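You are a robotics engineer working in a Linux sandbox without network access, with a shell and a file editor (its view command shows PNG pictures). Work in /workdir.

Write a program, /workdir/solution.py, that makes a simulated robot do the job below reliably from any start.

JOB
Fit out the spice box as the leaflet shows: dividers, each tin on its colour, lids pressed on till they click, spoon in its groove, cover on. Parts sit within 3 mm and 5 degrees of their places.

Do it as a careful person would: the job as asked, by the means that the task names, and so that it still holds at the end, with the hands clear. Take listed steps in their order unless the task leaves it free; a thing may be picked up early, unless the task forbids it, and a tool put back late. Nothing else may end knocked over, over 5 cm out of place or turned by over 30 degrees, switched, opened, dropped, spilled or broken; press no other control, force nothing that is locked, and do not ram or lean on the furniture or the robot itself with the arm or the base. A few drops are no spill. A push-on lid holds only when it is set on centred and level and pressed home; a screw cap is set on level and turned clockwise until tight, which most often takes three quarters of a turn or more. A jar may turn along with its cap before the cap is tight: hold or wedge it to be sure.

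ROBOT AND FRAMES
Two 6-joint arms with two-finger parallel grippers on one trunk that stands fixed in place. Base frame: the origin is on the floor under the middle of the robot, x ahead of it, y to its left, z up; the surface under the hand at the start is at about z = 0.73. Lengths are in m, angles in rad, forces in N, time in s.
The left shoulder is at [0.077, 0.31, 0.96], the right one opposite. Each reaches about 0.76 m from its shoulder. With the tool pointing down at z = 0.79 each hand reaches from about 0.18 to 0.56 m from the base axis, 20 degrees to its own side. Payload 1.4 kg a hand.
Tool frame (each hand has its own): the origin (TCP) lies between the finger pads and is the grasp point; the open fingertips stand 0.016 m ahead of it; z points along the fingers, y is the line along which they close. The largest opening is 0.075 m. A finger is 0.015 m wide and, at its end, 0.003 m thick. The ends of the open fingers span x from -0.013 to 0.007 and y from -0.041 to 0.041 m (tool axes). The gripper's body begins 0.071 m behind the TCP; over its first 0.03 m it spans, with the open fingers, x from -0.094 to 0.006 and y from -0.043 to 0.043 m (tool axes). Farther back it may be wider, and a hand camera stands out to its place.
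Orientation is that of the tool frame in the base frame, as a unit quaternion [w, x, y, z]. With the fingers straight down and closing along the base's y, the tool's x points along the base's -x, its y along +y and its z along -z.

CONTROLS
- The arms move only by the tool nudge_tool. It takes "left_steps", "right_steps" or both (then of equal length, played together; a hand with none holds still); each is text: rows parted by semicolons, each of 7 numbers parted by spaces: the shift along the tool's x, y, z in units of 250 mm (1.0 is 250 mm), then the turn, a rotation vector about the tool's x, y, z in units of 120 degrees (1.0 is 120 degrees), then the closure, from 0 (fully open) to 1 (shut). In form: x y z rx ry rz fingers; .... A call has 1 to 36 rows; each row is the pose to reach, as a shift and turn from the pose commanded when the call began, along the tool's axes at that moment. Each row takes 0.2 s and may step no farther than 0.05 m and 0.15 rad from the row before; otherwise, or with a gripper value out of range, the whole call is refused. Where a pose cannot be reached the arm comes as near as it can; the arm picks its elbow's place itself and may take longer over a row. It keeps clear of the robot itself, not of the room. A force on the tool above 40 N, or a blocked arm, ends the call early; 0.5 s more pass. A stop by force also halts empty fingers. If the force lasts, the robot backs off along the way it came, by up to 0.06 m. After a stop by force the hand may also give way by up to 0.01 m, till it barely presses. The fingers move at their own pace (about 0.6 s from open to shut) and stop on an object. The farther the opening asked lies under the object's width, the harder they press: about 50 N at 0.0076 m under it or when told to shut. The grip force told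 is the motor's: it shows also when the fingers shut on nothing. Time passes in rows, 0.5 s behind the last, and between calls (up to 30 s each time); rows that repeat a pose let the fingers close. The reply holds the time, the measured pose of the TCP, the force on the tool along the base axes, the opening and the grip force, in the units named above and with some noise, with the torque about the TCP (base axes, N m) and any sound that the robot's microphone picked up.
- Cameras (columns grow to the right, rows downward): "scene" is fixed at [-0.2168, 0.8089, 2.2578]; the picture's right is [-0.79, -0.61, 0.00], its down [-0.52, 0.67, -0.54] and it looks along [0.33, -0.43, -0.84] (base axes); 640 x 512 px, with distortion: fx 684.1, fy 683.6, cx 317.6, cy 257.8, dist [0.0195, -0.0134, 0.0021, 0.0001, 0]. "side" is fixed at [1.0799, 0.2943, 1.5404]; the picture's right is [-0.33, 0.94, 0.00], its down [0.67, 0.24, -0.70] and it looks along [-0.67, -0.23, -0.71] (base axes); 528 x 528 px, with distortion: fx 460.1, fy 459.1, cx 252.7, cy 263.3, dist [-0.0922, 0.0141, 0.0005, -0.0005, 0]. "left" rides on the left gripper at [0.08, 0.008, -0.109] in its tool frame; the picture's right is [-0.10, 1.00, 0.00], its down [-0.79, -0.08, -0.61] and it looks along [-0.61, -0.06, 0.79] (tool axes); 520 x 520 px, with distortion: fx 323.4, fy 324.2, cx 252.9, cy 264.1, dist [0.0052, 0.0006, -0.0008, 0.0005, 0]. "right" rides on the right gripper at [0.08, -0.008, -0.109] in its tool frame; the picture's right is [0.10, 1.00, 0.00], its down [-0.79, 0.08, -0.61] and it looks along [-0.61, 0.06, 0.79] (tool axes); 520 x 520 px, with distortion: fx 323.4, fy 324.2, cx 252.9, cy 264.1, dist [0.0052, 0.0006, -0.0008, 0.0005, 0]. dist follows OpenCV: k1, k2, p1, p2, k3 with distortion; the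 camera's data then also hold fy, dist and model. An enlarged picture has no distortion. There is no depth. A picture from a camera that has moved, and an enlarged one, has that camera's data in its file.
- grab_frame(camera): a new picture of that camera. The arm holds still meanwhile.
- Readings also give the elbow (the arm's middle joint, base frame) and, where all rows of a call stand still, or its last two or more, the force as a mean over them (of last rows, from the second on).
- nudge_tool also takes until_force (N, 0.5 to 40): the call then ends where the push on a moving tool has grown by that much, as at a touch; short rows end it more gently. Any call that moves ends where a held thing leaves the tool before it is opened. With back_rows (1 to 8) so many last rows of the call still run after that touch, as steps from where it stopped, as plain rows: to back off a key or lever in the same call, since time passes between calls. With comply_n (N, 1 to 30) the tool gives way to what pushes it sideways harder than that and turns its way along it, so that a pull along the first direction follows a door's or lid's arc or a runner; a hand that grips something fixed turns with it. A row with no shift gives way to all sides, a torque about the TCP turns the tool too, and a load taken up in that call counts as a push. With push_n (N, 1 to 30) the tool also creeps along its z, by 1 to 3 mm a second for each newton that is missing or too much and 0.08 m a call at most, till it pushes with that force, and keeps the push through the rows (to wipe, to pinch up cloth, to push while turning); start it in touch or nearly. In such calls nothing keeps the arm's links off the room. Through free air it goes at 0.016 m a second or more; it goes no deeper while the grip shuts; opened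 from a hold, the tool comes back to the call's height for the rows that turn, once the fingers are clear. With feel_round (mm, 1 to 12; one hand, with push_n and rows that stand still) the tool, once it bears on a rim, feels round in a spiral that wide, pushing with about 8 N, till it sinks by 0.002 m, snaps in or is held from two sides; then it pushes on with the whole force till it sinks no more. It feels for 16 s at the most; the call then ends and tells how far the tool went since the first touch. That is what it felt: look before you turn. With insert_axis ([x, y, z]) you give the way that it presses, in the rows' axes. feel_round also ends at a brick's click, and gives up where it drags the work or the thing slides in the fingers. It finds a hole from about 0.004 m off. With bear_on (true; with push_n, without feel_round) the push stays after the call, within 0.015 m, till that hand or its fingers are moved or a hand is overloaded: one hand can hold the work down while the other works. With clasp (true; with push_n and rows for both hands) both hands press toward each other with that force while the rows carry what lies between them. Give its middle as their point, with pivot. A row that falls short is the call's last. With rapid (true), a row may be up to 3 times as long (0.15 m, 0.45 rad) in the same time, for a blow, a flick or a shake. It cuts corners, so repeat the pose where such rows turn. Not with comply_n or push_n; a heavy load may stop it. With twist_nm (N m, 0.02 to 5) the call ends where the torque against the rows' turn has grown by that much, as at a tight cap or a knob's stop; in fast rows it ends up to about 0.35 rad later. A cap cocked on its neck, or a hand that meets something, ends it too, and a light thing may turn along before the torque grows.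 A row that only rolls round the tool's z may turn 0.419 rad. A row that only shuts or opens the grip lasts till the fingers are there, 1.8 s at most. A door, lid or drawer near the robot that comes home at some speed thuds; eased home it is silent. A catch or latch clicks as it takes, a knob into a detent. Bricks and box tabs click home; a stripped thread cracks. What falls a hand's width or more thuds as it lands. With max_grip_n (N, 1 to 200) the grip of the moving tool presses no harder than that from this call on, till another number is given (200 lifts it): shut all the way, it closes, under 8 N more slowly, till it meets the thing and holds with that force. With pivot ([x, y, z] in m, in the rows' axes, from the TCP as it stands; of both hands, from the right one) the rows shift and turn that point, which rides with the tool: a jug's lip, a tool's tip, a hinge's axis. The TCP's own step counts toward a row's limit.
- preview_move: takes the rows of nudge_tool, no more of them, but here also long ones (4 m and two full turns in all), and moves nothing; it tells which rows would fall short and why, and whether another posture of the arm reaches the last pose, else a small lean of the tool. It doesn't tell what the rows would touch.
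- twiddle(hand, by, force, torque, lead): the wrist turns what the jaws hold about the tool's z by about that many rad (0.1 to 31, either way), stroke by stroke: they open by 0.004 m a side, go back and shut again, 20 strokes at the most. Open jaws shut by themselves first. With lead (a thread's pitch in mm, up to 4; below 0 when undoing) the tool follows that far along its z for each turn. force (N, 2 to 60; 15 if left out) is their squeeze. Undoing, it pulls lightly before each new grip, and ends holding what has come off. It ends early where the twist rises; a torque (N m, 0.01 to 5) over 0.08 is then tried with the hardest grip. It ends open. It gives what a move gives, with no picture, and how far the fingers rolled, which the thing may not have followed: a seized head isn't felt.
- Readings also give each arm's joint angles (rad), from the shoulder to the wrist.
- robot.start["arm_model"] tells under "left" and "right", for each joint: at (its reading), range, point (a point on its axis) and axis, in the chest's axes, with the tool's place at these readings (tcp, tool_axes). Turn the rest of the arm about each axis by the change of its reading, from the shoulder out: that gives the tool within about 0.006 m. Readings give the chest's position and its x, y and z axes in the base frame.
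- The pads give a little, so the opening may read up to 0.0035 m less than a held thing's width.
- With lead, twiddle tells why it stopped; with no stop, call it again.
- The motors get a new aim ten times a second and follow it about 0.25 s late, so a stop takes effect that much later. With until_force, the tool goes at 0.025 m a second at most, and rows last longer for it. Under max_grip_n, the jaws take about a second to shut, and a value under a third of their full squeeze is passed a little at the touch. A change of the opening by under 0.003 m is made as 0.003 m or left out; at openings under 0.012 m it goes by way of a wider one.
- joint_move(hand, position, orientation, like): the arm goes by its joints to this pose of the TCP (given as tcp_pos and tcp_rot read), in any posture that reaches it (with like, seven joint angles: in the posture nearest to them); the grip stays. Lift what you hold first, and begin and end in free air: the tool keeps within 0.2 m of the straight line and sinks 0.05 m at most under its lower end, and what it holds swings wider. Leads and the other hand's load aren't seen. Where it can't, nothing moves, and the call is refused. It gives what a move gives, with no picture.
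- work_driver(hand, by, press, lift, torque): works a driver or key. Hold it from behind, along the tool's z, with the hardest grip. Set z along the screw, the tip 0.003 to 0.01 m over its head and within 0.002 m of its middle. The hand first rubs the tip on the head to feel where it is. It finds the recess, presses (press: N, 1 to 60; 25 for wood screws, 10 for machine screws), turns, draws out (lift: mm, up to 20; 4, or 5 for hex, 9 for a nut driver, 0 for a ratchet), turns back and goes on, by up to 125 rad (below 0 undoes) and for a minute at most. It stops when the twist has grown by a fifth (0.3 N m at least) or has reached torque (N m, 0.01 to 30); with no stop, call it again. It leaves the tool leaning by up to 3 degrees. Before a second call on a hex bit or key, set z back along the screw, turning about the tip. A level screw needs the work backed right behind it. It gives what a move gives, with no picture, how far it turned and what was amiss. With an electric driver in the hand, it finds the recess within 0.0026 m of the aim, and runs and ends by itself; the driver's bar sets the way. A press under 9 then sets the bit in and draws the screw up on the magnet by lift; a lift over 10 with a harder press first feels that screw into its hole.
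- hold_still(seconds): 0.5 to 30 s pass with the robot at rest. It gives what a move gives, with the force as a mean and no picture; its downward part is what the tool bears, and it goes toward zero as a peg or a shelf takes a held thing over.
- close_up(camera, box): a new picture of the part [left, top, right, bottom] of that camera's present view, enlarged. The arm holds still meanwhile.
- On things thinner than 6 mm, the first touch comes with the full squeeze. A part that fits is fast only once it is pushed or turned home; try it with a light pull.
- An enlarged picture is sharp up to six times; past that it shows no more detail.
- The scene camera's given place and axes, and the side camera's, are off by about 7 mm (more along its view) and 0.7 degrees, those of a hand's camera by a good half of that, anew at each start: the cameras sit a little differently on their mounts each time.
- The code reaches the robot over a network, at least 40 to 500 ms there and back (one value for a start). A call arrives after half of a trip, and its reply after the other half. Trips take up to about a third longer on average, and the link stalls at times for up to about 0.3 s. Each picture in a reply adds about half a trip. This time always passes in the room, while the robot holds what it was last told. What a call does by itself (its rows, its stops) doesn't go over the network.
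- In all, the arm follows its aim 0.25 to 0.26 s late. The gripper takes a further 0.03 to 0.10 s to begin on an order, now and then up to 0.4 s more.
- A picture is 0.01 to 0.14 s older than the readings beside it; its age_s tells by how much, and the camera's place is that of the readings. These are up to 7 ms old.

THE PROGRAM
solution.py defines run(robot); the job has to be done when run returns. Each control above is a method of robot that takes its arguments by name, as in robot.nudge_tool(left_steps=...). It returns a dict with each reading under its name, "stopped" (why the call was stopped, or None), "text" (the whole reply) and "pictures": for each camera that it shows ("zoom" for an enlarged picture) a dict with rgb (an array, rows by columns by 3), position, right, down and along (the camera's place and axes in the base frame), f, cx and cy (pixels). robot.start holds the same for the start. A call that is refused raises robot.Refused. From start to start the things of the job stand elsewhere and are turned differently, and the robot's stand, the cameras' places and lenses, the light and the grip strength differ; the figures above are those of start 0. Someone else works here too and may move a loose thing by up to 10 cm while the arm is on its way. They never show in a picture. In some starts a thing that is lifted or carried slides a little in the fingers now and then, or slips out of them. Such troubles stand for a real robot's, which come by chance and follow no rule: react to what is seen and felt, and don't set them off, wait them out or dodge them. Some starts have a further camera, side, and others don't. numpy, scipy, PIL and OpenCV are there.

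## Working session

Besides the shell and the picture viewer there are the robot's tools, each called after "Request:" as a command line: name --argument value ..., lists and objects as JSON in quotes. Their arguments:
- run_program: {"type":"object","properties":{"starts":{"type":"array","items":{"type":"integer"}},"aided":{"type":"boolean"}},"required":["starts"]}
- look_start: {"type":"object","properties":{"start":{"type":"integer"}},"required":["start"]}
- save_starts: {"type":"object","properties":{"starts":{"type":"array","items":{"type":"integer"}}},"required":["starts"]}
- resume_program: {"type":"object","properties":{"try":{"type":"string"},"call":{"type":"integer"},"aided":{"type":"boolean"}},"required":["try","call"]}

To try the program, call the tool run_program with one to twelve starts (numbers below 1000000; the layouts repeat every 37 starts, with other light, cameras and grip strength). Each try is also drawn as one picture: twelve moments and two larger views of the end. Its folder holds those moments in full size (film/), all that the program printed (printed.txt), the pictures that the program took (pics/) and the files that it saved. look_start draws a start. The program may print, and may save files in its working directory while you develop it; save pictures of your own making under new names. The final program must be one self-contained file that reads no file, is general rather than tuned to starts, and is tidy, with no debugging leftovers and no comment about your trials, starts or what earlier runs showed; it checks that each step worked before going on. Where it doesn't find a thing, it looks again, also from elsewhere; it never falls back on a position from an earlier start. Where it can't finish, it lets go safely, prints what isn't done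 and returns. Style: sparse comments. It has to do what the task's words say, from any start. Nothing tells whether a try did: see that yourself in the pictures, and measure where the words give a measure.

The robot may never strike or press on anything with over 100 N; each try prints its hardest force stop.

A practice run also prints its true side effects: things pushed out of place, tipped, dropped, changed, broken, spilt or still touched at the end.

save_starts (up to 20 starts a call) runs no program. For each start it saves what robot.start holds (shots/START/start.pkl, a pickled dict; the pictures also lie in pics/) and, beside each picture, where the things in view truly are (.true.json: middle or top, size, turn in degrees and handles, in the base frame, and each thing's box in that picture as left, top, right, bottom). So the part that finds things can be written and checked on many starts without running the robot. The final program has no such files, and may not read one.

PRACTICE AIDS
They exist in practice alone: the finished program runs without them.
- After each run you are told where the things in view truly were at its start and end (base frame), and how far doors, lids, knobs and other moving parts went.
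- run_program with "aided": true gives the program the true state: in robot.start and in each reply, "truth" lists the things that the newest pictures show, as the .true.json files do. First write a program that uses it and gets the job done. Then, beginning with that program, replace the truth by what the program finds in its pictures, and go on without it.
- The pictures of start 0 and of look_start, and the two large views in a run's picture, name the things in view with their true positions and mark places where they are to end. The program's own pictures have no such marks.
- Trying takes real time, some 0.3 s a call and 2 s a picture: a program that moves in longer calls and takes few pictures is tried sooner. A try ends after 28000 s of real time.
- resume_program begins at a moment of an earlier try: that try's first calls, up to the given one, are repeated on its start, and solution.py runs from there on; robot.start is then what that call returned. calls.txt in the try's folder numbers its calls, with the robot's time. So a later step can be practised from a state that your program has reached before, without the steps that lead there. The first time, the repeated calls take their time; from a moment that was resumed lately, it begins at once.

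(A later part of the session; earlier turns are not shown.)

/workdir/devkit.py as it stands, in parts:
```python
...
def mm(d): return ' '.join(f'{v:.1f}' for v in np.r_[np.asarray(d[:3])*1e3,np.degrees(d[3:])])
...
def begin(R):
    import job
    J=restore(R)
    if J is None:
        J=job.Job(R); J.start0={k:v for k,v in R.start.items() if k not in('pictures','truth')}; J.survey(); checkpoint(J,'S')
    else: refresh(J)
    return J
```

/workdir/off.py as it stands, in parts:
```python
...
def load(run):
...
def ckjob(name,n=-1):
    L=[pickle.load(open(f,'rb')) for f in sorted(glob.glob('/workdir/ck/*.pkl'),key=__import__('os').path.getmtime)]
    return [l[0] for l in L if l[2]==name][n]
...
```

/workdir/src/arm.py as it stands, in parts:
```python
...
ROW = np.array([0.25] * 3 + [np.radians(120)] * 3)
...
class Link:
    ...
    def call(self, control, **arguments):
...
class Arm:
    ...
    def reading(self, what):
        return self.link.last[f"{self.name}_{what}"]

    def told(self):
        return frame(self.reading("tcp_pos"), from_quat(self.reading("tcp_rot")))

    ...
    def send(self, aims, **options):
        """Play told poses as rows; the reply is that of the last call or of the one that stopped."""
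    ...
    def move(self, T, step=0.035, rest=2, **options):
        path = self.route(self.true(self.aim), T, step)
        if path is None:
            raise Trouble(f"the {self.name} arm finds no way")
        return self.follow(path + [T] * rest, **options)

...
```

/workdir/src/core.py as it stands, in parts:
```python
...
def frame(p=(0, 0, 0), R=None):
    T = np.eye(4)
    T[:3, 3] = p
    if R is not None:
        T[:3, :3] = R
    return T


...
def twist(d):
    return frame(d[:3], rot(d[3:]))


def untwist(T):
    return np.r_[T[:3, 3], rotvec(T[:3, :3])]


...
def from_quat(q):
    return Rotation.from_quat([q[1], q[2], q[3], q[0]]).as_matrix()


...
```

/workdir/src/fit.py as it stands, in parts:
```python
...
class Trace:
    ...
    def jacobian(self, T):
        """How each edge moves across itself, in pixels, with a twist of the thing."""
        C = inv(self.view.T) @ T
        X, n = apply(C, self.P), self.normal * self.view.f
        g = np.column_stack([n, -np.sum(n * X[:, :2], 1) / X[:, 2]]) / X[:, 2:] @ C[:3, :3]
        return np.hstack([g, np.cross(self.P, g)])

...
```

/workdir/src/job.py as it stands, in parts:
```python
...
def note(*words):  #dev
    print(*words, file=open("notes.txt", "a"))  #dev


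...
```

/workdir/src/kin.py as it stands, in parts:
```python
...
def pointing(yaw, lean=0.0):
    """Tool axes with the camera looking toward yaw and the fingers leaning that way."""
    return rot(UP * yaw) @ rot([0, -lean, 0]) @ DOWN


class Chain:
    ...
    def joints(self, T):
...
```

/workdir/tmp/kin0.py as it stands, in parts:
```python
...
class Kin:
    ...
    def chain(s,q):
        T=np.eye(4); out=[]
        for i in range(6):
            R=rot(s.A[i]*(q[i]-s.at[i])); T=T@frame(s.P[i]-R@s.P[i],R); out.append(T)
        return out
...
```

```bash
cd /workdir && cat > aims.py <<'E'
"""rebuild the commanded joints of each call from a log"""
from off import *
def history(run):
    L=pickle.load(open(glob.glob(f'/workdir/runs/{run}*')[0]+'/log.pkl','rb')); s=L[0][2]
    return L
def rebuild(L,J):
    aim={a.name:a.aim.copy() for a in J.arms}; out=[]
    for i,(name,k,r,t) in enumerate(L):
        for a in J.arms:
            h=a.name
            if name=='nudge_tool' and h+'_steps' in k:
                rows=k[h+'_steps'].split(';'); aim[h]=aim[h]@twist(np.array(rows[-1].split(),float)[:6]*ROW)
                if r['stopped'] or 'out of reach' in r['text']: aim[h]=frame(r[h+'_tcp_pos'],from_quat(r[h+'_tcp_rot']))
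                q=np.array(r[h+'_joint angles'])[JOINTS]; Jm=a.chain.jacobian(q)
                out.append(dict(i=i,h=h,n=len(rows),aim=a.chain.joints(aim[h]),q=q,tau=Jm.T@np.r_[r[h+'_wrist_force'],r[h+'_moment']],F=np.array(r[h+'_wrist_force']),p=np.array(r[h+'_tcp_pos']),pa=aim[h][:3,3],op=r[h+'_opening']))
            if name=='joint_move' and k['hand']==h: aim[h]=frame(k['position'],from_quat(k['orientation']))
    return out
E
./py - <<'E'
from aims import *
np.set_printoptions(precision=2,suppress=True,linewidth=170)
J=ckjob('2'); O=rebuild(history('026'),J)
for h in('left','right'):
    D=[o for o in O if o['h']==h and o['i']+139<479 or (o['h']==h=='right')]
    d=np.array([o['q']-o['aim'] for o in D]); t=np.array([o['tau'] for o in D])
    print(h,len(D))
    for j in range(6):
        A=np.c_[d[:,j],np.ones(len(d))]; c=np.linalg.lstsq(A,t[:,j],rcond=None)[0]; print(' j',j,'K %.1f bias %.2f resid %.2f  tau sd %.2f'%(*c,np.std(t[:,j]-A@c),t[:,j].std()))
for o in O:
    if 214<=o['i']+139<=244: print(o['i']+139,o['n'],'aim-q',np.degrees(o['aim']-o['q']),'dq',np.degrees(o['q']-p),'dp',(o['p']-pp)*1e3)
    p=o['q']; pp=o['p']
E
```

```text
left 161
 j 0 K 2.7 bias 0.01 resid 0.29  tau sd 0.29
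 j 1 K 306.4 bias -0.80 resid 1.78  tau sd 3.16
 j 2 K 56.8 bias -0.34 resid 1.93  tau sd 1.99
 j 3 K 8.0 bias -0.03 resid 1.15  tau sd 1.15
 j 4 K 6.1 bias 0.01 resid 0.09  tau sd 0.10
 j 5 K 2.9 bias -0.00 resid 0.09  tau sd 0.09
right 97
 j 0 K -9.9 bias -0.04 resid 0.29  tau sd 0.29
 j 1 K 227.7 bias 0.97 resid 1.81  tau sd 2.98
 j 2 K -22.5 bias 0.19 resid 1.81  tau sd 1.84
 j 3 K 14.4 bias 0.27 resid 0.86  tau sd 0.88
 j 4 K 4.9 bias 0.01 resid 0.09  tau sd 0.10
 j 5 K 4.9 bias 0.01 resid 0.05  tau sd 0.06
214 2 aim-q [ 0.1   0.3  -0.19 -0.36 -0.45 -0.39] dq [-0.11  0.23  0.8  -0.57 -0.11 -0.11] dp [-1.5  1.4 -4.5]
215 2 aim-q [-0.01  0.12  0.16 -0.45 -0.62 -0.39] dq [ 0.11  0.17 -0.34 -0.11  0.    0.  ] dp [ 0.5 -1.6 -0.3]
216 2 aim-q [-0.01 -0.27 -0.17  0.6   0.37 -0.28] dq [ 0.   -0.17  0.34  0.11  0.11 -0.11] dp [-0.7  1.8 -0.1]
217 2 aim-q [ 0.11 -0.5   0.35 -0.52 -0.43  0.43] dq [-0.11  0.   -0.52  0.06 -0.11  0.11] dp [ 1.6 -1.7  2.4]
218 2 aim-q [-0.   -0.1  -0.44  0.73 -0.42  0.43] dq [ 0.11 -0.4   0.8  -0.06 -0.11  0.  ] dp [-3.   2.  -0.6]
219 2 aim-q [-0.   -0.17  0.26 -0.91  0.26  0.38] dq [ 0.    0.06 -0.69  0.    0.23  0.11] dp [ 3.8 -2.3  2.5]
220 2 aim-q [ 0.11 -0.17  0.37 -0.79  0.26  0.38] dq [-0.11  0.   -0.11 -0.11  0.    0.  ] dp [ 0.7 -0.7  1. ]
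221 5 aim-q [ 0.11 -0.57  0.05  0.39  0.26  0.38] dq [ 0.   -1.2  -1.38  2.12  0.    0.  ] dp [ 2.3 -1.  15.4]
222 15 aim-q [-0.02 -0.33 -0.54 -0.07 -0.18 -0.55] dq [-28.99   3.44 -18.05  19.6   -8.14 -34.72] dp [126.2 228.   48.7]
223 15 aim-q [-0.03  0.26 -0.22 -0.25 -0.48 -0.67] dq [  3.55 -70.13  64.92 -12.72 -15.7    4.81] dp [-224.1 -347.4  168.3]
226 15 aim-q [ 0.1   0.15  0.3  -0.78  0.12  0.13] dq [ -3.38  71.62 -63.08   8.82  15.41  -5.39] dp [ 228.9  343.8 -188.5]
229 2 aim-q [-0.02  0.03  0.2   0.39  0.34  0.41] dq [0.11 0.11 0.11 0.17 0.57 0.11] dp [-1.9  1.  -1.9]
230 2 aim-q [ 0.1  -0.15  0.33 -0.91  0.53  0.54] dq [-0.11  0.17 -0.11  0.23  0.11  0.  ] dp [-0.2  1.1 -0.9]
231 2 aim-q [ 0.1  -0.16  0.74 -0.99 -0.34  0.68] dq [ 0.    0.   -0.4  -0.34 -0.11  0.  ] dp [ 3.  -0.5  1.6]
232 2 aim-q [-0.01 -0.17  0.24  0.32 -0.49  0.51] dq [0.11 0.   0.52 0.34 0.   0.17] dp [-4.  -0.4 -2.4]
233 2 aim-q [ 0.11 -0.29  0.37 -1.01  0.4  -0.42] dq [-0.11  0.11 -0.11  0.06  0.23 -0.11] dp [ 0.3  1.2 -0.2]
234 2 aim-q [-0.   -0.41  0.89 -0.75 -0.29  0.49] dq [ 0.11  0.11 -0.52 -0.8  -0.23  0.  ] dp [ 5.  -1.9  1.6]
235 15 aim-q [-0.03  0.24  0.46 -0.97 -0.09 -0.02] dq [-0.29  0.46  4.93 -5.1  -0.46 -0.06] dp [ -2.6   1.2 -26.2]
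238 2 aim-q [ 0.09 -0.11  0.47  0.17 -0.44 -0.39] dq [-0.11  0.34  0.    0.34 -0.11 -0.11] dp [-1.8  1.2 -2.1]
239 2 aim-q [-0.03 -0.4   0.83 -0.81 -0.48 -0.39] dq [ 0.11  0.29 -0.34  0.06 -0.29  0.  ] dp [-0.2 -1.2 -1.6]
240 2 aim-q [ 0.09 -0.3  -0.08 -0.38  0.43 -0.38] dq [-0.11 -0.11  0.92 -0.8   0.06  0.  ] dp [-0.5  0.9 -2.6]
241 2 aim-q [ 0.09 -0.3   0.74 -0.84 -0.48  0.52] dq [ 0.    0.   -0.8  -0.06 -0.06  0.  ] dp [ 4.5 -1.5  3.6]
242 2 aim-q [ 0.1  -0.31  0.23  0.47 -0.36  0.41] dq [ 0.    0.    0.52  0.46 -0.11  0.17] dp [-5.   0.4 -2.5]
243 2 aim-q [-0.02 -0.32  0.36 -0.51  0.42 -0.47] dq [ 0.11  0.   -0.11 -0.4   0.17 -0.17] dp [1.9 0.  0.6]
244 4 aim-q [-0.07  0.24 -0.1  -0.56  0.19 -0.47] dq [ 0.06 -0.17  1.09 -0.97  0.23  0.  ] dp [-0.4 -0.4 -3.1]
```

```bash
cd /workdir && ./py - <<'E'
from aims import *
np.set_printoptions(precision=2,suppress=True,linewidth=170)
J=ckjob('2'); O=rebuild(history('026'),J)
for h,a in zip(('left','right'),J.arms):
    D=[o for o in O if o['h']==h and (o['i']+139<479 or h=='right') and o['op']>0]
    Js=np.array([a.chain.jacobian(o['q']) for o in D]); d=np.array([o['q']-o['aim'] for o in D]); t=np.array([o['tau'] for o in D])
    dx=np.einsum('nij,nj->ni',Js,d); W=np.array([np.linalg.solve(j.T,x) for j,x in zip(Js,t)])
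    print(h,len(D),'sd dx',dx.std(0)*[1e3,1e3,1e3,57,57,57])
    # compliance per joint, position only / rotation only
    for nm,sl,sc in(('pos',slice(0,3),1e3),('rot',slice(3,6),57.3)):
        A=(Js[:,sl]*t[:,None,:]).reshape(-1,6); y=dx[:,sl].ravel(); c=np.linalg.lstsq(A,y,rcond=None)[0]
        print(' joint compliance',nm,'K',1/c,'resid',(y-A@c).reshape(-1,3).std(0)*sc)
    # tau = Kq d + J^T(kp dx + kr dth)
    F=[np.eye(6)[j]*d for j in range(6)]+[np.einsum('nij,ni->nj',Js[:,:3],dx[:,:3]),np.einsum('nij,ni->nj',Js[:,3:],dx[:,3:])]
    w=1/np.array([.3,1,1,.5,.05,.05]); A=np.stack([(f*w).ravel() for f in F],1); y=(t*w).ravel(); c=np.linalg.lstsq(A,y,rcond=None)[0]
    print(' mixed',c,'resid',(y-A@c).reshape(-1,6).std(0)/w)
    for j in(1,2,3):
        A=np.c_[d[:,1:4],np.ones(len(d))]; c=np.linalg.lstsq(A,t[:,j],rcond=None)[0]; print('  j',j,c,np.std(t[:,j]-A@c))
for o in O:
    if 214<=o['i']+139<=221 or 229<=o['i']+139<=234 or 509<=o['i']+139<=527: print(o['i']+139,o['n'],'q-aim',np.degrees(o['q']-o['aim']),'tau',o['tau'],o['F'])
E
```

```text
left 161 sd dx [1.87 1.5  4.8  0.37 0.47 0.41]
 joint compliance pos K [-303.25  259.67 -246.63  356.31   24.42  -13.28] resid [1.86 1.48 1.74]
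 joint compliance rot K [  530.53   719.95  -759.07 -1571.89    47.82    42.94] resid [0.37 0.43 0.4 ]
 mixed [ -9.8  298.23  61.64   7.69   6.21   4.71  70.29  -1.83] resid [0.29 1.74 1.89 1.15 0.1  0.09]
  j 1 [282.82 116.45  -2.92  -0.47] 1.5042726963489002
  j 2 [120.01  16.53 -16.23  -0.29] 1.581862462539595
  j 3 [-13.85 -46.51 -15.58  -0.09] 1.1118897526731484
right 96 sd dx [2.51 3.56 4.75 0.57 0.53 0.55]
 joint compliance pos K [-121.73  271.26 -230.83  132.15   10.85    7.88] resid [2.27 3.63 1.96]
 joint compliance rot K [ 944.86  295.45 -261.4   290.58   26.36    9.75] resid [0.53 0.44 0.44]
 mixed [-19.2  180.76 -15.2    6.51   0.57   2.21  32.64   2.58] resid [0.29 1.81 1.77 0.86 0.1  0.05]
  j 1 [304.93 118.26  19.15   0.24] 1.3679811626835376
  j 2 [141.71  46.96  16.05   0.51] 1.351710896794394
  j 3 [-1.01 -5.43  9.82  0.33] 0.8508955021555404
214 2 q-aim [-0.1  -0.3   0.19  0.36  0.45  0.39] tau [-0.13 -0.9  -0.45  0.03  0.08  0.07] [0.  0.1 2. ]
215 2 q-aim [ 0.01 -0.12 -0.16  0.45  0.62  0.39] tau [-0.11  1.12  2.66  2.19  0.06  0.05] [-6.6  6.2  1.1]
216 2 q-aim [ 0.01  0.27  0.17 -0.6  -0.37  0.28] tau [-0.22 -0.62 -2.2  -1.96  0.02 -0.  ] [ 6.3 -5.2 -1.8]
217 2 q-aim [-0.11  0.5  -0.35  0.52  0.43 -0.43] tau [ 0.02  1.21  1.05  0.49  0.04 -0.04] [-1.2  1.1 -1.8]
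218 2 q-aim [ 0.    0.1   0.44 -0.73  0.42 -0.43] tau [ 0.15 -0.43 -1.75 -1.59 -0.05 -0.  ] [ 4.7 -4.7 -1.6]
219 2 q-aim [ 0.    0.17 -0.26  0.91 -0.26 -0.38] tau [ 0.02  1.39  2.13  1.51 -0.02  0.01] [-4.4  4.  -0.6]
220 2 q-aim [-0.11  0.17 -0.37  0.79 -0.26 -0.38] tau [-0.09 -1.39 -1.84 -1.14  0.04 -0.06] [ 3.9 -3.2  1.3]
221 5 q-aim [-0.11  0.57 -0.05 -0.39 -0.26 -0.38] tau [-0.01  1.53  0.68 -0.09  0.02 -0.05] [ 0.6 -0.4 -3.4]
229 2 q-aim [ 0.02 -0.03 -0.2  -0.39 -0.34 -0.41] tau [-0.17  1.71  2.97  2.58  0.02  0.25] [-10.5   2.9  -0.7]
230 2 q-aim [-0.1   0.15 -0.33  0.91 -0.53 -0.54] tau [-0.07  1.35  1.82  1.43 -0.    0.16] [-5.4  1.4 -1.1]
231 2 q-aim [-0.1   0.16 -0.74  0.99  0.34 -0.68] tau [ 0.37  0.18  0.89  1.02 -0.07  0.1 ] [-4.1  0.3  0.8]
232 2 q-aim [ 0.01  0.17 -0.24 -0.32  0.49 -0.51] tau [-0.06  1.8   2.4   1.81  0.12  0.15] [-7.3  1.9 -1.7]
233 2 q-aim [-0.11  0.29 -0.37  1.01 -0.4   0.42] tau [-0.1   1.8   2.36  1.81 -0.03  0.28] [-7.   1.7 -1.6]
234 2 q-aim [ 0.    0.41 -0.89  0.75  0.29 -0.49] tau [-0.09 -0.91 -0.97 -0.62  0.11 -0.12] [ 2.6 -0.4  1.2]
509 7 q-aim [ 0.06 -0.36 -0.03  0.53  0.1  -0.57] tau [-0.26 -0.91 -0.32  0.2   0.09 -0.05] [-0.6  0.7  2.2]
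512 7 q-aim [-0.05 -0.55  0.25  0.5   0.1  -0.46] tau [-0.28 -4.4  -3.75 -1.76  0.13 -0.06] [ 6.5 -0.9  6.8]
515 7 q-aim [-0.05 -0.82 -0.28  1.24  0.1  -0.46] tau [-0.69 -6.1  -3.81 -0.82  0.26 -0.09] [ 2.7  0.8 11.6]
518 7 q-aim [-0.05 -1.24 -0.35  1.62  0.1  -0.46] tau [ 0.14 -6.81 -2.25  1.36 -0.01 -0.06] [-6.8  1.4 16. ]
521 7 q-aim [-0.05 -1.63 -0.6   2.2   0.1  -0.46] tau [ -0.   -11.66  -6.08  -0.21   0.07  -0.05] [-1.   0.3 24. ]
524 7 q-aim [-0.05 -2.11 -0.68  2.76  0.1  -0.46] tau [  0.01 -13.38  -6.49   0.27   0.01  -0.05] [-3.6  0.9 28.2]
527 7 q-aim [-0.05 -2.09 -0.89  3.24  0.1  -0.46] tau [  0.28 -14.12  -6.85   0.27  -0.07  -0.04] [-3.6  0.4 29.8]
```

```bash
cd /workdir && cat > solution.py <<'E'
import sys; sys.path.insert(0,'/workdir')
from devkit import *
from job import *
@harness
def run(R):
    np.set_printoptions(precision=2,suppress=True,linewidth=170)
    J=begin(R); arm=J.arms[0]
    Q=lambda: np.degrees(np.array(arm.reading('joint angles'))[JOINTS]-arm.chain.joints(arm.aim))
    for r,lean in((.52,.26),(.36,0)):
        T=frame(np.r_[arm.chain.base+r*np.array([np.cos(-.4),np.sin(-.4)]),.86],pointing(-.4,lean)); arm.move(T,rest=4)
        q0=arm.chain.joints(arm.aim); note('posture',q0)
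        for j,rows in((3,2),(3,12),(2,2),(1,2)):
            for d in((1,2,1,0,-1,0) if j==3 else (.5,1,.5,0)):
                a=arm.chain.joints(arm.aim); g=q0+np.radians(d)*np.eye(6)[j]; b=np.array(arm.reading('joint angles'))[JOINTS]
                arm.send([arm.chain.fk(a+(g-a)*k/rows) for k in range(1,rows+1)]); A=Q(); dq=np.degrees(np.array(arm.reading('joint angles'))[JOINTS]-b)
                J.link.call('hold_still',seconds=1.5); B=Q()
                note(j,rows,d,'dq',dq[1:4],'q-aim',A[1:4],'later',B[1:4],'dx',mm(untwist(inv(arm.aim)@arm.told())[[0,1,2,4]]),arm.reading('mean force'))
E
```

```text
(no output)
```

Request:
resume_program --try "020_start0" --call 40

```text
start 0: the program ran to its end; ended at 244 s after 84 calls; force stops 0; side effects: none; picture: runs/027_start0/film.png
truly, at the start (base frame, m): spice box middle [0.515, 0.132, 0.749], turned -97.0 degrees; long divider middle [0.387, 0.411, 0.749], turned -75.0 degrees; short divider middle [0.355, 0.402, 0.749], turned -75.0 degrees; short divider middle [0.322, 0.393, 0.749], turned -75.0 degrees; cardamom tin middle [0.441, -0.033, 0.751], turned -157.0 degrees; ginger tin middle [0.277, -0.081, 0.751], turned -19.0 degrees; cinnamon tin middle [0.477, -0.176, 0.751], turned -102.0 degrees; cloves tin middle [0.352, -0.193, 0.751], turned 137.0 degrees; pepper tin middle [0.421, -0.284, 0.751], turned -115.0 degrees; fennel tin middle [0.362, -0.037, 0.751], turned 23.0 degrees; steel spice spoon middle [0.339, 0.245, 0.733], turned 124.0 degrees; spice box cover middle [0.528, 0.37, 0.768], turned -88.0 degrees; tin lid middle [0.555, -0.028, 0.742], turned 154.0 degrees; tin lid middle [0.39, -0.114, 0.742], turned -167.0 degrees; tin lid middle [0.335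, -0.327, 0.742], turned -169.0 degrees; tin lid middle [0.687, -0.237, 0.742], turned -78.0 degrees
truly, at the end (base frame, m): spice box middle [0.515, 0.132, 0.749], turned -97.0 degrees; long divider middle [0.387, 0.411, 0.749], turned -75.0 degrees; short divider middle [0.355, 0.402, 0.749], turned -75.0 degrees; short divider middle [0.322, 0.393, 0.749], turned -75.0 degrees; cardamom tin middle [0.441, -0.033, 0.751], turned -157.0 degrees; ginger tin middle [0.277, -0.081, 0.751], turned -19.0 degrees; cinnamon tin middle [0.477, -0.176, 0.751], turned -102.0 degrees; cloves tin middle [0.352, -0.193, 0.751], turned 137.0 degrees; pepper tin middle [0.421, -0.284, 0.751], turned -115.0 degrees; fennel tin middle [0.362, -0.037, 0.751], turned 23.0 degrees; steel spice spoon middle [0.339, 0.245, 0.733], turned 124.0 degrees; spice box cover middle [0.528, 0.37, 0.768], turned -88.0 degrees; tin lid middle [0.555, -0.028, 0.742], turned 154.0 degrees; tin lid middle [0.39, -0.114, 0.742], turned -167.0 degrees; tin lid middle [0.335, -0.327, 0.742], turned -169.0 degrees; tin lid middle [0.687, -0.237, 0.742], turned -78.0 degrees
restored, off by 0.0004
```

```bash
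cd /workdir && cat runs/027_start0/notes.txt | cut -c1-170
```

```text
posture [ 0.41  1.02  0.75  1.06  1.57 -0.03]
3 2 1 dq [0.   0.63 0.29] q-aim [-0.23  0.41 -0.77] later [-0.23  0.41 -0.77] dx -2.2 0.6 -0.1 -0.6 [3.86, -1.67, 0.48]
3 2 2 dq [ 0.11 -0.52  1.32] q-aim [-0.12 -0.11 -0.45] later [-0.   -0.39 -0.05] dx -2.6 -0.1 -1.8 -0.5 [-9.1, 3.77, -1.0]
3 2 1 dq [ 0.4  -0.11  0.  ] q-aim [ 0.4  -0.51  0.95] later [ 0.28 -0.51  0.61] dx 1.5 -0.2 0.5 0.5 [5.78, -2.35, 0.93]
3 2 0 dq [ 0.17 -0.46 -0.4 ] q-aim [ 0.46 -0.97  1.21] later [ 0.4  -0.68  0.92] dx 2.3 1.0 0.2 0.7 [6.46, -2.88, 0.89]
3 2 -1 dq [-0.11  0.8  -1.38] q-aim [0.28 0.12 0.55] later [0.17 0.12 0.32] dx 3.1 0.2 1.9 0.7 [9.72, -4.05, 0.09]
3 2 0 dq [0.   0.29 0.  ] q-aim [ 0.17  0.41 -0.68] later [ 0.17  0.41 -0.68] dx 0.1 0.5 2.9 -0.1 [1.44, -0.66, -1.62]
3 12 1 dq [-0.4  -0.63  1.32] q-aim [-0.23 -0.22 -0.37] later [-0.12 -0.22 -0.37] dx -3.1 1.2 -1.8 -0.7 [-2.88, 1.09, 0.18]
3 12 2 dq [0.   0.74 0.69] q-aim [-0.12  0.52 -0.68] later [-0.23  0.7  -0.68] dx 0.2 0.3 1.3 -0.2 [7.08, -3.2, 0.45]
3 12 1 dq [ 0.52 -0.57  0.  ] q-aim [0.28 0.12 0.32] later [0.28 0.12 0.32] dx 3.3 -0.2 2.3 0.7 [9.29, -4.21, 0.29]
3 12 0 dq [-0.29  0.17 -1.09] q-aim [-0.    0.3   0.23] later [-0.    0.3   0.23] dx 2.3 -0.1 0.7 0.5 [6.27, -2.74, 1.07]
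3 12 -1 dq [ 0.   -0.17 -1.2 ] q-aim [-0.    0.12  0.03] later [0.05 0.01 0.03] dx -0.1 -0.2 0.3 -0.0 [-5.11, 2.19, -1.49]
3 12 0 dq [-0.17  0.    0.8 ] q-aim [-0.12  0.01 -0.17] later [-0.12  0.12 -0.17] dx -0.9 0.1 -0.6 -0.3 [3.29, -1.44, 1.15]
2 2 0.5 dq [0.11 0.17 0.  ] q-aim [-0.   -0.2  -0.17] later [-0.   -0.2  -0.17] dx -2.5 0.2 -0.9 -0.6 [1.18, -0.52, 0.82]
2 2 1 dq [0.   0.63 0.  ] q-aim [-0.   -0.07 -0.17] later [-0.   -0.19 -0.17] dx -1.3 -0.0 -0.3 -0.3 [-6.39, 2.69, -1.27]
2 2 0.5 dq [ 0.17 -1.32  0.4 ] q-aim [ 0.17 -1.01  0.23] later [ 0.17 -1.01  0.35] dx -3.2 0.8 -2.1 -0.5 [-9.18, 3.88, -0.99]
2 2 0 dq [0.   0.11 0.  ] q-aim [ 0.17 -0.39  0.35] later [ 0.17 -0.51  0.35] dx -0.6 0.7 -0.4 -0.0 [-6.44, 2.74, -1.38]
1 2 0.5 dq [ 0.29  0.11 -0.52] q-aim [-0.04 -0.39 -0.17] later [ 0.07 -0.56  0.  ] dx -2.6 0.3 -1.4 -0.4 [-9.26, 4.11, -1.1]
1 2 1 dq [ 0.11  1.55 -0.17] q-aim [-0.32  0.98 -0.17] later [-0.32  0.7  -0.17] dx 1.8 0.0 0.0 0.2 [-6.23, 2.6, -1.09]
1 2 0.5 dq [ 0.06 -1.09  0.11] q-aim [ 0.24 -0.39 -0.05] later [ 0.24 -0.28 -0.05] dx -1.1 0.3 1.0 -0.1 [4.21, -1.73, 0.97]
1 2 0 dq [ 0.   -0.69  0.46] q-aim [ 0.74 -0.97  0.41] later [0.17 0.58 0.  ] dx 4.2 0.4 3.4 0.8 [4.13, -1.86, -1.19]
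posture [ 0.41  0.56  1.57  0.97  1.57 -0.03]
3 2 1 dq [-0.17  0.23  0.23] q-aim [ 0.3   0.09 -0.46] later [ 0.3  -0.02 -0.29] dx -1.0 -1.1 1.9 -0.1 [-2.66, 1.09, -1.16]
3 2 2 dq [-0.11  0.    0.8 ] q-aim [ 0.19 -0.02 -0.48] later [ 0.19 -0.02 -0.37] dx -1.3 -0.8 1.3 -0.3 [1.94, -0.66, -0.81]
3 2 1 dq [ 0.    0.   -0.11] q-aim [ 0.19 -0.02  0.52] later [ 0.19 -0.02  0.52] dx 2.0 -0.6 0.4 0.6 [0.37, -0.29, -0.49]
3 2 0 dq [ 0.    0.   -0.97] q-aim [ 0.19 -0.02  0.54] later [ 0.19 -0.02  0.31] dx 1.5 -0.3 0.7 0.5 [-0.1, -0.22, -0.11]
3 2 -1 dq [-0.11  0.11 -0.92] q-aim [0.07 0.09 0.4 ] later [0.07 0.09 0.34] dx 1.9 -0.6 0.6 0.5 [3.71, -1.63, -0.36]
3 2 0 dq [0.   0.   0.29] q-aim [ 0.07  0.09 -0.37] later [ 0.07  0.09 -0.37] dx -1.1 -0.9 0.8 -0.1 [0.6, -0.56, -1.21]
3 12 1 dq [ 0.   -0.11  1.09] q-aim [ 0.07 -0.02 -0.29] later [ 0.07 -0.02 -0.29] dx -1.0 -0.5 0.5 -0.2 [-2.54, 0.91, -1.53]
3 12 2 dq [0.   0.11 0.8 ] q-aim [ 0.07  0.09 -0.48] later [ 0.07  0.09 -0.37] dx -1.0 -0.8 1.2 -0.2 [-2.35, 0.79, -1.16]
3 12 1 dq [ 0.    0.17 -0.4 ] q-aim [0.07 0.26 0.23] later [0.07 0.26 0.23] dx 2.3 0.0 1.0 0.5 [0.43, -0.22, -1.16]
3 12 0 dq [ 0.   -0.46 -0.8 ] q-aim [ 0.07 -0.2   0.43] later [ 0.07 -0.2   0.54] dx 1.0 -0.9 -0.6 0.3 [-0.95, 0.37, -0.06]
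3 12 -1 dq [ 0.    0.06 -1.03] q-aim [ 0.07 -0.14  0.51] later [ 0.07 -0.14  0.51] dx 1.5 -0.1 -0.6 0.4 [-0.62, 0.28, 0.02]
3 12 0 dq [-0.06  0.4   0.11] q-aim [ 0.02  0.26 -0.37] later [ 0.02  0.21 -0.37] dx -0.3 0.0 1.1 -0.2 [-0.93, 0.38, -1.94]
2 2 0.5 dq [0.   0.46 0.11] q-aim [ 0.02  0.16 -0.26] later [ 0.02  0.28 -0.26] dx 0.1 -0.5 1.0 -0.1 [4.61, -2.18, -0.61]
2 2 1 dq [0.   0.57 0.  ] q-aim [ 0.02  0.35 -0.26] later [-0.1   0.35 -0.37] dx 0.7 -0.6 1.2 0.1 [4.15, -1.75, -0.29]
2 2 0.5 dq [ 0.11 -0.74  0.17] q-aim [ 0.02  0.11 -0.2 ] later [ 0.02  0.11 -0.26] dx -0.8 -0.5 0.7 -0.1 [0.15, -0.15, 0.46]
2 2 0 dq [ 0.   -0.52  0.06] q-aim [ 0.02  0.09 -0.2 ] later [ 0.02  0.21 -0.2 ] dx 0.0 0.2 0.3 -0.1 [2.05, -0.99, 0.33]
1 2 0.5 dq [0.06 0.06 0.  ] q-aim [-0.43  0.26 -0.2 ] later [-0.43  0.26 -0.2 ] dx -0.3 0.0 -1.3 -0.3 [-1.39, 0.56, 0.95]
1 2 1 dq [0.4 0.  0. ] q-aim [-0.52  0.26 -0.2 ] later [-0.41  0.26 -0.26] dx -0.1 0.2 -1.2 -0.4 [-1.19, 0.61, 1.57]
1 2 0.5 dq [ 0.   -0.29  0.06] q-aim [ 0.09 -0.02 -0.2 ] later [-0.02  0.09 -0.2 ] dx -0.5 0.3 0.6 -0.0 [1.62, -0.97, 0.06]
1 2 0 dq [-0.57  0.29  0.  ] q-aim [-0.1   0.38 -0.2 ] later [-0.1   0.38 -0.2 ] dx 1.5 -0.1 1.0 0.2 [1.36, -0.7, -0.99]
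```

```bash
cd /workdir && ls && wc -l src/*.py && cat src/core.py src/kin.py src/plan0.py
```

```text
__pycache__
aims.py
ck
dev0.py
dev1.py
devkit.py
dry.py
dv.py
lg.py
off.py
pics
py
runs
shots
solution.py
src
start0
tmp
  231 src/arm.py
   57 src/calib.py
  136 src/core.py
   99 src/find.py
  194 src/fit.py
   81 src/grasps.py
  358 src/job.py
   77 src/kin.py
   40 src/plan0.py
  164 src/shapes.py
  119 src/things.py
   52 src/tones.py
 1608 total
import cv2
import numpy as np
from scipy.spatial import cKDTree
from scipy.spatial.transform import Rotation

UP = np.array([0.0, 0.0, 1.0])


def unit(v):
    v = np.asarray(v, float)
    return v / (np.linalg.norm(v, axis=-1, keepdims=True) + 1e-12)


def wrap(a, period=2 * np.pi):
    return (a + period / 2) % period - period / 2


def rot(w):
    return cv2.Rodrigues(np.asarray(w, float).reshape(3, 1))[0]


def rotvec(R):
    return Rotation.from_matrix(R).as_rotvec()


def frame(p=(0, 0, 0), R=None):
    T = np.eye(4)
    T[:3, 3] = p
    if R is not None:
        T[:3, :3] = R
    return T


def flat(x, y, z=0.0, yaw=0.0):
    return frame((x, y, z), rot(UP * yaw))


def inv(T):
    return frame(-T[:3, :3].T @ T[:3, 3], T[:3, :3].T)


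def apply(T, P):
    return np.asarray(P, float) @ T[:3, :3].T + T[:3, 3]


def twist(d):
    return frame(d[:3], rot(d[3:]))


def untwist(T):
    return np.r_[T[:3, 3], rotvec(T[:3, :3])]


def yaw_of(T):
    return float(np.arctan2(T[1, 0], T[0, 0]))


def tilt_of(T):
    return float(np.arccos(np.clip(abs(T[2, 2]), 0, 1)))


def orthonormal(R):
    U, _, Vt = np.linalg.svd(R)
    return U @ Vt


def from_quat(q):
    return Rotation.from_quat([q[1], q[2], q[3], q[0]]).as_matrix()


def to_quat(R):
    x, y, z, w = Rotation.from_matrix(R).as_quat()
    return [float(w), float(x), float(y), float(z)]


class View:
    """A picture with its lens and the camera's pose T in the base frame."""

    def __init__(self, pic):
        self.rgb = np.asarray(pic["rgb"])
        self.img = self.rgb.astype(np.float32)
        self.h, self.w = self.rgb.shape[:2]
        self.f = np.array([pic["f"], pic.get("fy", pic["f"])], float)
        self.c = np.array([pic["cx"], pic["cy"]], float)
        self.dist = np.array(pic.get("dist", np.zeros(5)), float)
        axes = np.column_stack([pic["right"], pic["down"], pic["along"]])
        self.told = frame(pic["position"], orthonormal(axes))
        self.T = self.told
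        self.blocked = np.zeros((self.h, self.w), np.uint8)
        self.maps = None

    def pixels(self, Pc):
        """Pixels of points given in the camera's frame."""
        xy = Pc[..., :2] / np.maximum(Pc[..., 2:], 1e-4)
        if self.dist.any():
            k1, k2, p1, p2, k3 = self.dist
            x, y = xy[..., 0], xy[..., 1]
            r2 = np.minimum(x * x + y * y, 2.0)
            s = 1 + r2 * (k1 + r2 * (k2 + r2 * k3))
            xy = np.stack([x * s + 2 * p1 * x * y + p2 * (r2 + 2 * x * x),
                           y * s + p1 * (r2 + 2 * y * y) + 2 * p2 * x * y], -1)
        return xy * self.f + self.c

    def project(self, P):
        return self.pixels(apply(inv(self.T), P))

    def bearings(self, uv):
        uv = np.asarray(uv, float)
        xy = (uv - self.c) / self.f
        for _ in range(6 if self.dist.any() else 0):
            xy = xy + (uv - self.pixels(np.concatenate([xy, np.ones_like(xy[..., :1])], -1))) / self.f
        return np.concatenate([xy, np.ones_like(xy[..., :1])], -1)

    def on_plane(self, uv, z):
        d = self.bearings(uv) @ self.T[:3, :3].T
        return self.T[:3, 3] + d * (z - self.T[2, 3]) / np.minimum(d[..., 2:], -1e-3)

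    def clear(self, uv):
        """Which pixels lie in the picture and not behind the gripper."""
        u, v = np.clip(uv[..., 0], 0, self.w - 1).astype(int), np.clip(uv[..., 1], 0, self.h - 1).astype(int)
        return (u > 1) & (u < self.w - 3) & (v > 1) & (v < self.h - 3) & (self.blocked[v, u] == 0)

    def block(self, P, margin):
        """Mark the hull of these points as hidden."""
        hull = cv2.convexHull(np.clip(self.project(P), -1e4, 1e4).astype(np.int32))
        cv2.fillConvexPoly(self.blocked, hull, 1)
        cv2.polylines(self.blocked, [hull], True, 1, int(self.f[0] * margin))

    def sample(self, uv, img=None):
        img = self.img if img is None else img
        uv = np.asarray(uv, np.float32)
        n = uv.size // 2
        grid = np.zeros((max(1, -(-n // 1024)) * 1024, 2), np.float32)
        grid[:n] = uv.reshape(-1, 2)
        out = cv2.remap(img, grid.reshape(-1, 1024, 2), None, cv2.INTER_LINEAR, borderMode=cv2.BORDER_REPLICATE)
        return out.reshape((-1,) + img.shape[2:])[:n].reshape(uv.shape[:-1] + img.shape[2:])
from core import *  #dev

MOUNT = {"left": twist([0.08, 0.00796, -0.11, -0.49665, -0.54731, 1.60136]),
         "right": twist([0.08, -0.00796, -0.11, -0.53415, -0.4831, 1.41528])}
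JOINTS = [0, 1, 3, 4, 5, 6]
STRETCHED = np.array([0, np.pi / 2, 0, 0, np.pi / 2, 0])
DOWN = np.diag([-1.0, 1.0, -1.0])


def pointing(yaw, lean=0.0):
    """Tool axes with the camera looking toward yaw and the fingers leaning that way."""
    return rot(UP * yaw) @ rot([0, -lean, 0]) @ DOWN


class Chain:
    """One arm's kinematics as its motors know them."""

    def __init__(self, start, name):
        m = start["arm_model"][name]
        chest = np.round(start["chest position"], 3)
        self.at = np.array(m["at"])[JOINTS]
        self.range = np.array(m["range"])[JOINTS]
        self.point = np.array(m["point"])[JOINTS] + chest
        self.axis = unit(np.array(m["axis"])[JOINTS])
        self.tip = frame(np.array(m["tcp"]) + chest, orthonormal(np.array(m["tool_axes"]).T))
        links = self.links(STRETCHED)
        self.point = np.array([apply(T, p) for T, p in zip(links, self.point)])
        self.axis = np.round([T[:3, :3] @ a for T, a in zip(links, self.axis)])
        tip = links[-1] @ self.tip
        self.tip, self.at = frame(tip[:3, 3], np.round(tip[:3, :3])), STRETCHED
        self.base = self.point[0, :2].copy()
        self.wrist = apply(inv(self.tip), [self.point[4, 0], self.point[5, 1], self.point[5, 2]])

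    def links(self, q):
        T, out = np.eye(4), []
        for p, a, turn in zip(self.point, self.axis, q - self.at):
            R = rot(a * turn)
            T = T @ frame(p - R @ p, R)
            out.append(T)
        return out

    def fk(self, q):
        return self.links(q)[-1] @ self.tip

    def axes(self, q):
        links = self.links(q)
        return (np.array([apply(T, p) for T, p in zip(links, self.point)]),
                np.array([T[:3, :3] @ a for T, a in zip(links, self.axis)]), links[-1] @ self.tip)

    def jacobian(self, q):
        P, A, T = self.axes(q)
        return np.vstack([np.cross(A, T[:3, 3] - P).T, A.T])

    def joints(self, T):
        P = self.point
        W = apply(T, self.wrist)
        az = np.arctan2(W[1] - P[0, 1], W[0] - P[0, 0])
        R = rot(-UP * az) @ T[:3, :3]
        pitch, side = np.arctan2(-R[2, 2], R[0, 2]), np.arcsin(np.clip(R[1, 2], -1, 1))
        hand = P[4, 0] - P[3, 0]
        x = np.hypot(*(W[:2] - P[0, :2])) - (P[1, 0] - P[0, 0]) - hand * np.cos(pitch)
        z = W[2] - P[1, 2] + hand * np.sin(pitch)
        a, fore = P[2, 0] - P[1, 0], P[3] - P[2]
        b = np.hypot(fore[0], fore[2])
        c = np.clip((x * x + z * z - a * a - b * b) / (2 * a * b), -1, 1)
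        bend = np.arccos(c)
        upper = np.arctan2(-z, x) - np.arctan2(b * np.sin(bend), a + b * c)
        elbow = bend + np.arctan2(fore[2], fore[0])
        rest = (rot([0, pitch, 0]) @ rot(UP * side)).T @ R @ self.tip[:3, :3].T
        roll = np.arctan2(rest[2, 1], rest[1, 1])
        return STRETCHED + [az * self.axis[0, 2], upper, elbow, wrap(pitch - upper - elbow),
                            side * self.axis[4, 2], roll * self.axis[5, 0]]

    def slack(self, q):
        """How far the joints are from a limit, or the elbow from being straight."""
        fore = self.point[3] - self.point[2]
        return min(*(q - self.range[:, 0]), *(self.range[:, 1] - q), (q[2] - np.arctan2(fore[2], fore[0])) / 4)
from arm import *  #dev

SURVEY = {"left": [(0.3, 0.1, 0.2), (0.3, 0.1, -0.15), (-0.4, -0.3, -0.15), (-0.4, -0.3, 0.3), (-0.9, -0.8, 0.1)],
          "right": [(0.2, -0.25, 0.3), (0.2, -0.1, -0.15), (0.8, 0.5, -0.15), (0.8, 0.3, 0.3), (0.8, 0.8, 0.25)]}
PARK = {"left": (0.27, 0.43, 1.0), "right": (0.29, -0.31, 1.0)}


def survey_pose(arm, bearing, yaw, lean):
    r = 0.29 + 0.2 * lean
    return frame(np.r_[arm.chain.base + r * np.array([np.cos(bearing), np.sin(bearing)]), 0.97], pointing(yaw, lean))


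def park_pose(arm):
    return frame(PARK[arm.name], pointing(0, 0.1))


def gazing(arm, point, R, distance, row=130):
    """The tool's pose with these axes from which its camera has the point in the given row."""
    ray = R @ arm.mount[:3, :3] @ unit([0, (row - 264) / 324, 1])
    return frame(point - distance * ray - R @ arm.mount[:3, 3], R)


def calibration_poses(arm, centre, count):
    """Poses that see the box and together tell the most about the arm's errors."""
    rng = np.random.default_rng(0)
    bearing = np.arctan2(*(centre[:2] - arm.chain.base)[::-1])
    poses = []
    for yaw, lean, side, distance in rng.uniform([-1.7, -0.25, -0.5, 0.25], [1.7, 0.55, 0.5, 0.36], (1500, 4)):
        T = gazing(arm, centre, pointing(bearing + yaw, lean) @ rot([side, 0, 0]), distance)
        steep = (T @ arm.mount)[2, 3] - centre[2] > 0.72 * distance
        if steep and T[2, 3] > TABLE + 0.14 and 0.27 < T[0, 3] < centre[0] + 0.02 and arm.reaches(T, 0.12):
            poses.append(T)
    rows = [arm.sensitivity(T)[1] * ERROR_SPREAD / np.repeat([0.0007, 0.002], 3)[:, None] for T in poses[:120]]
    info, chosen = np.eye(len(ERROR_SPREAD)), []
    for _ in range(count):
        best = int(np.argmax([np.linalg.slogdet(info + J.T @ J)[1] for J in rows]))
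        J = rows.pop(best)
        info += J.T @ J
        chosen.append(poses.pop(best))
    return sorted(chosen, key=lambda T: arm.chain.joints(T)[5])
```

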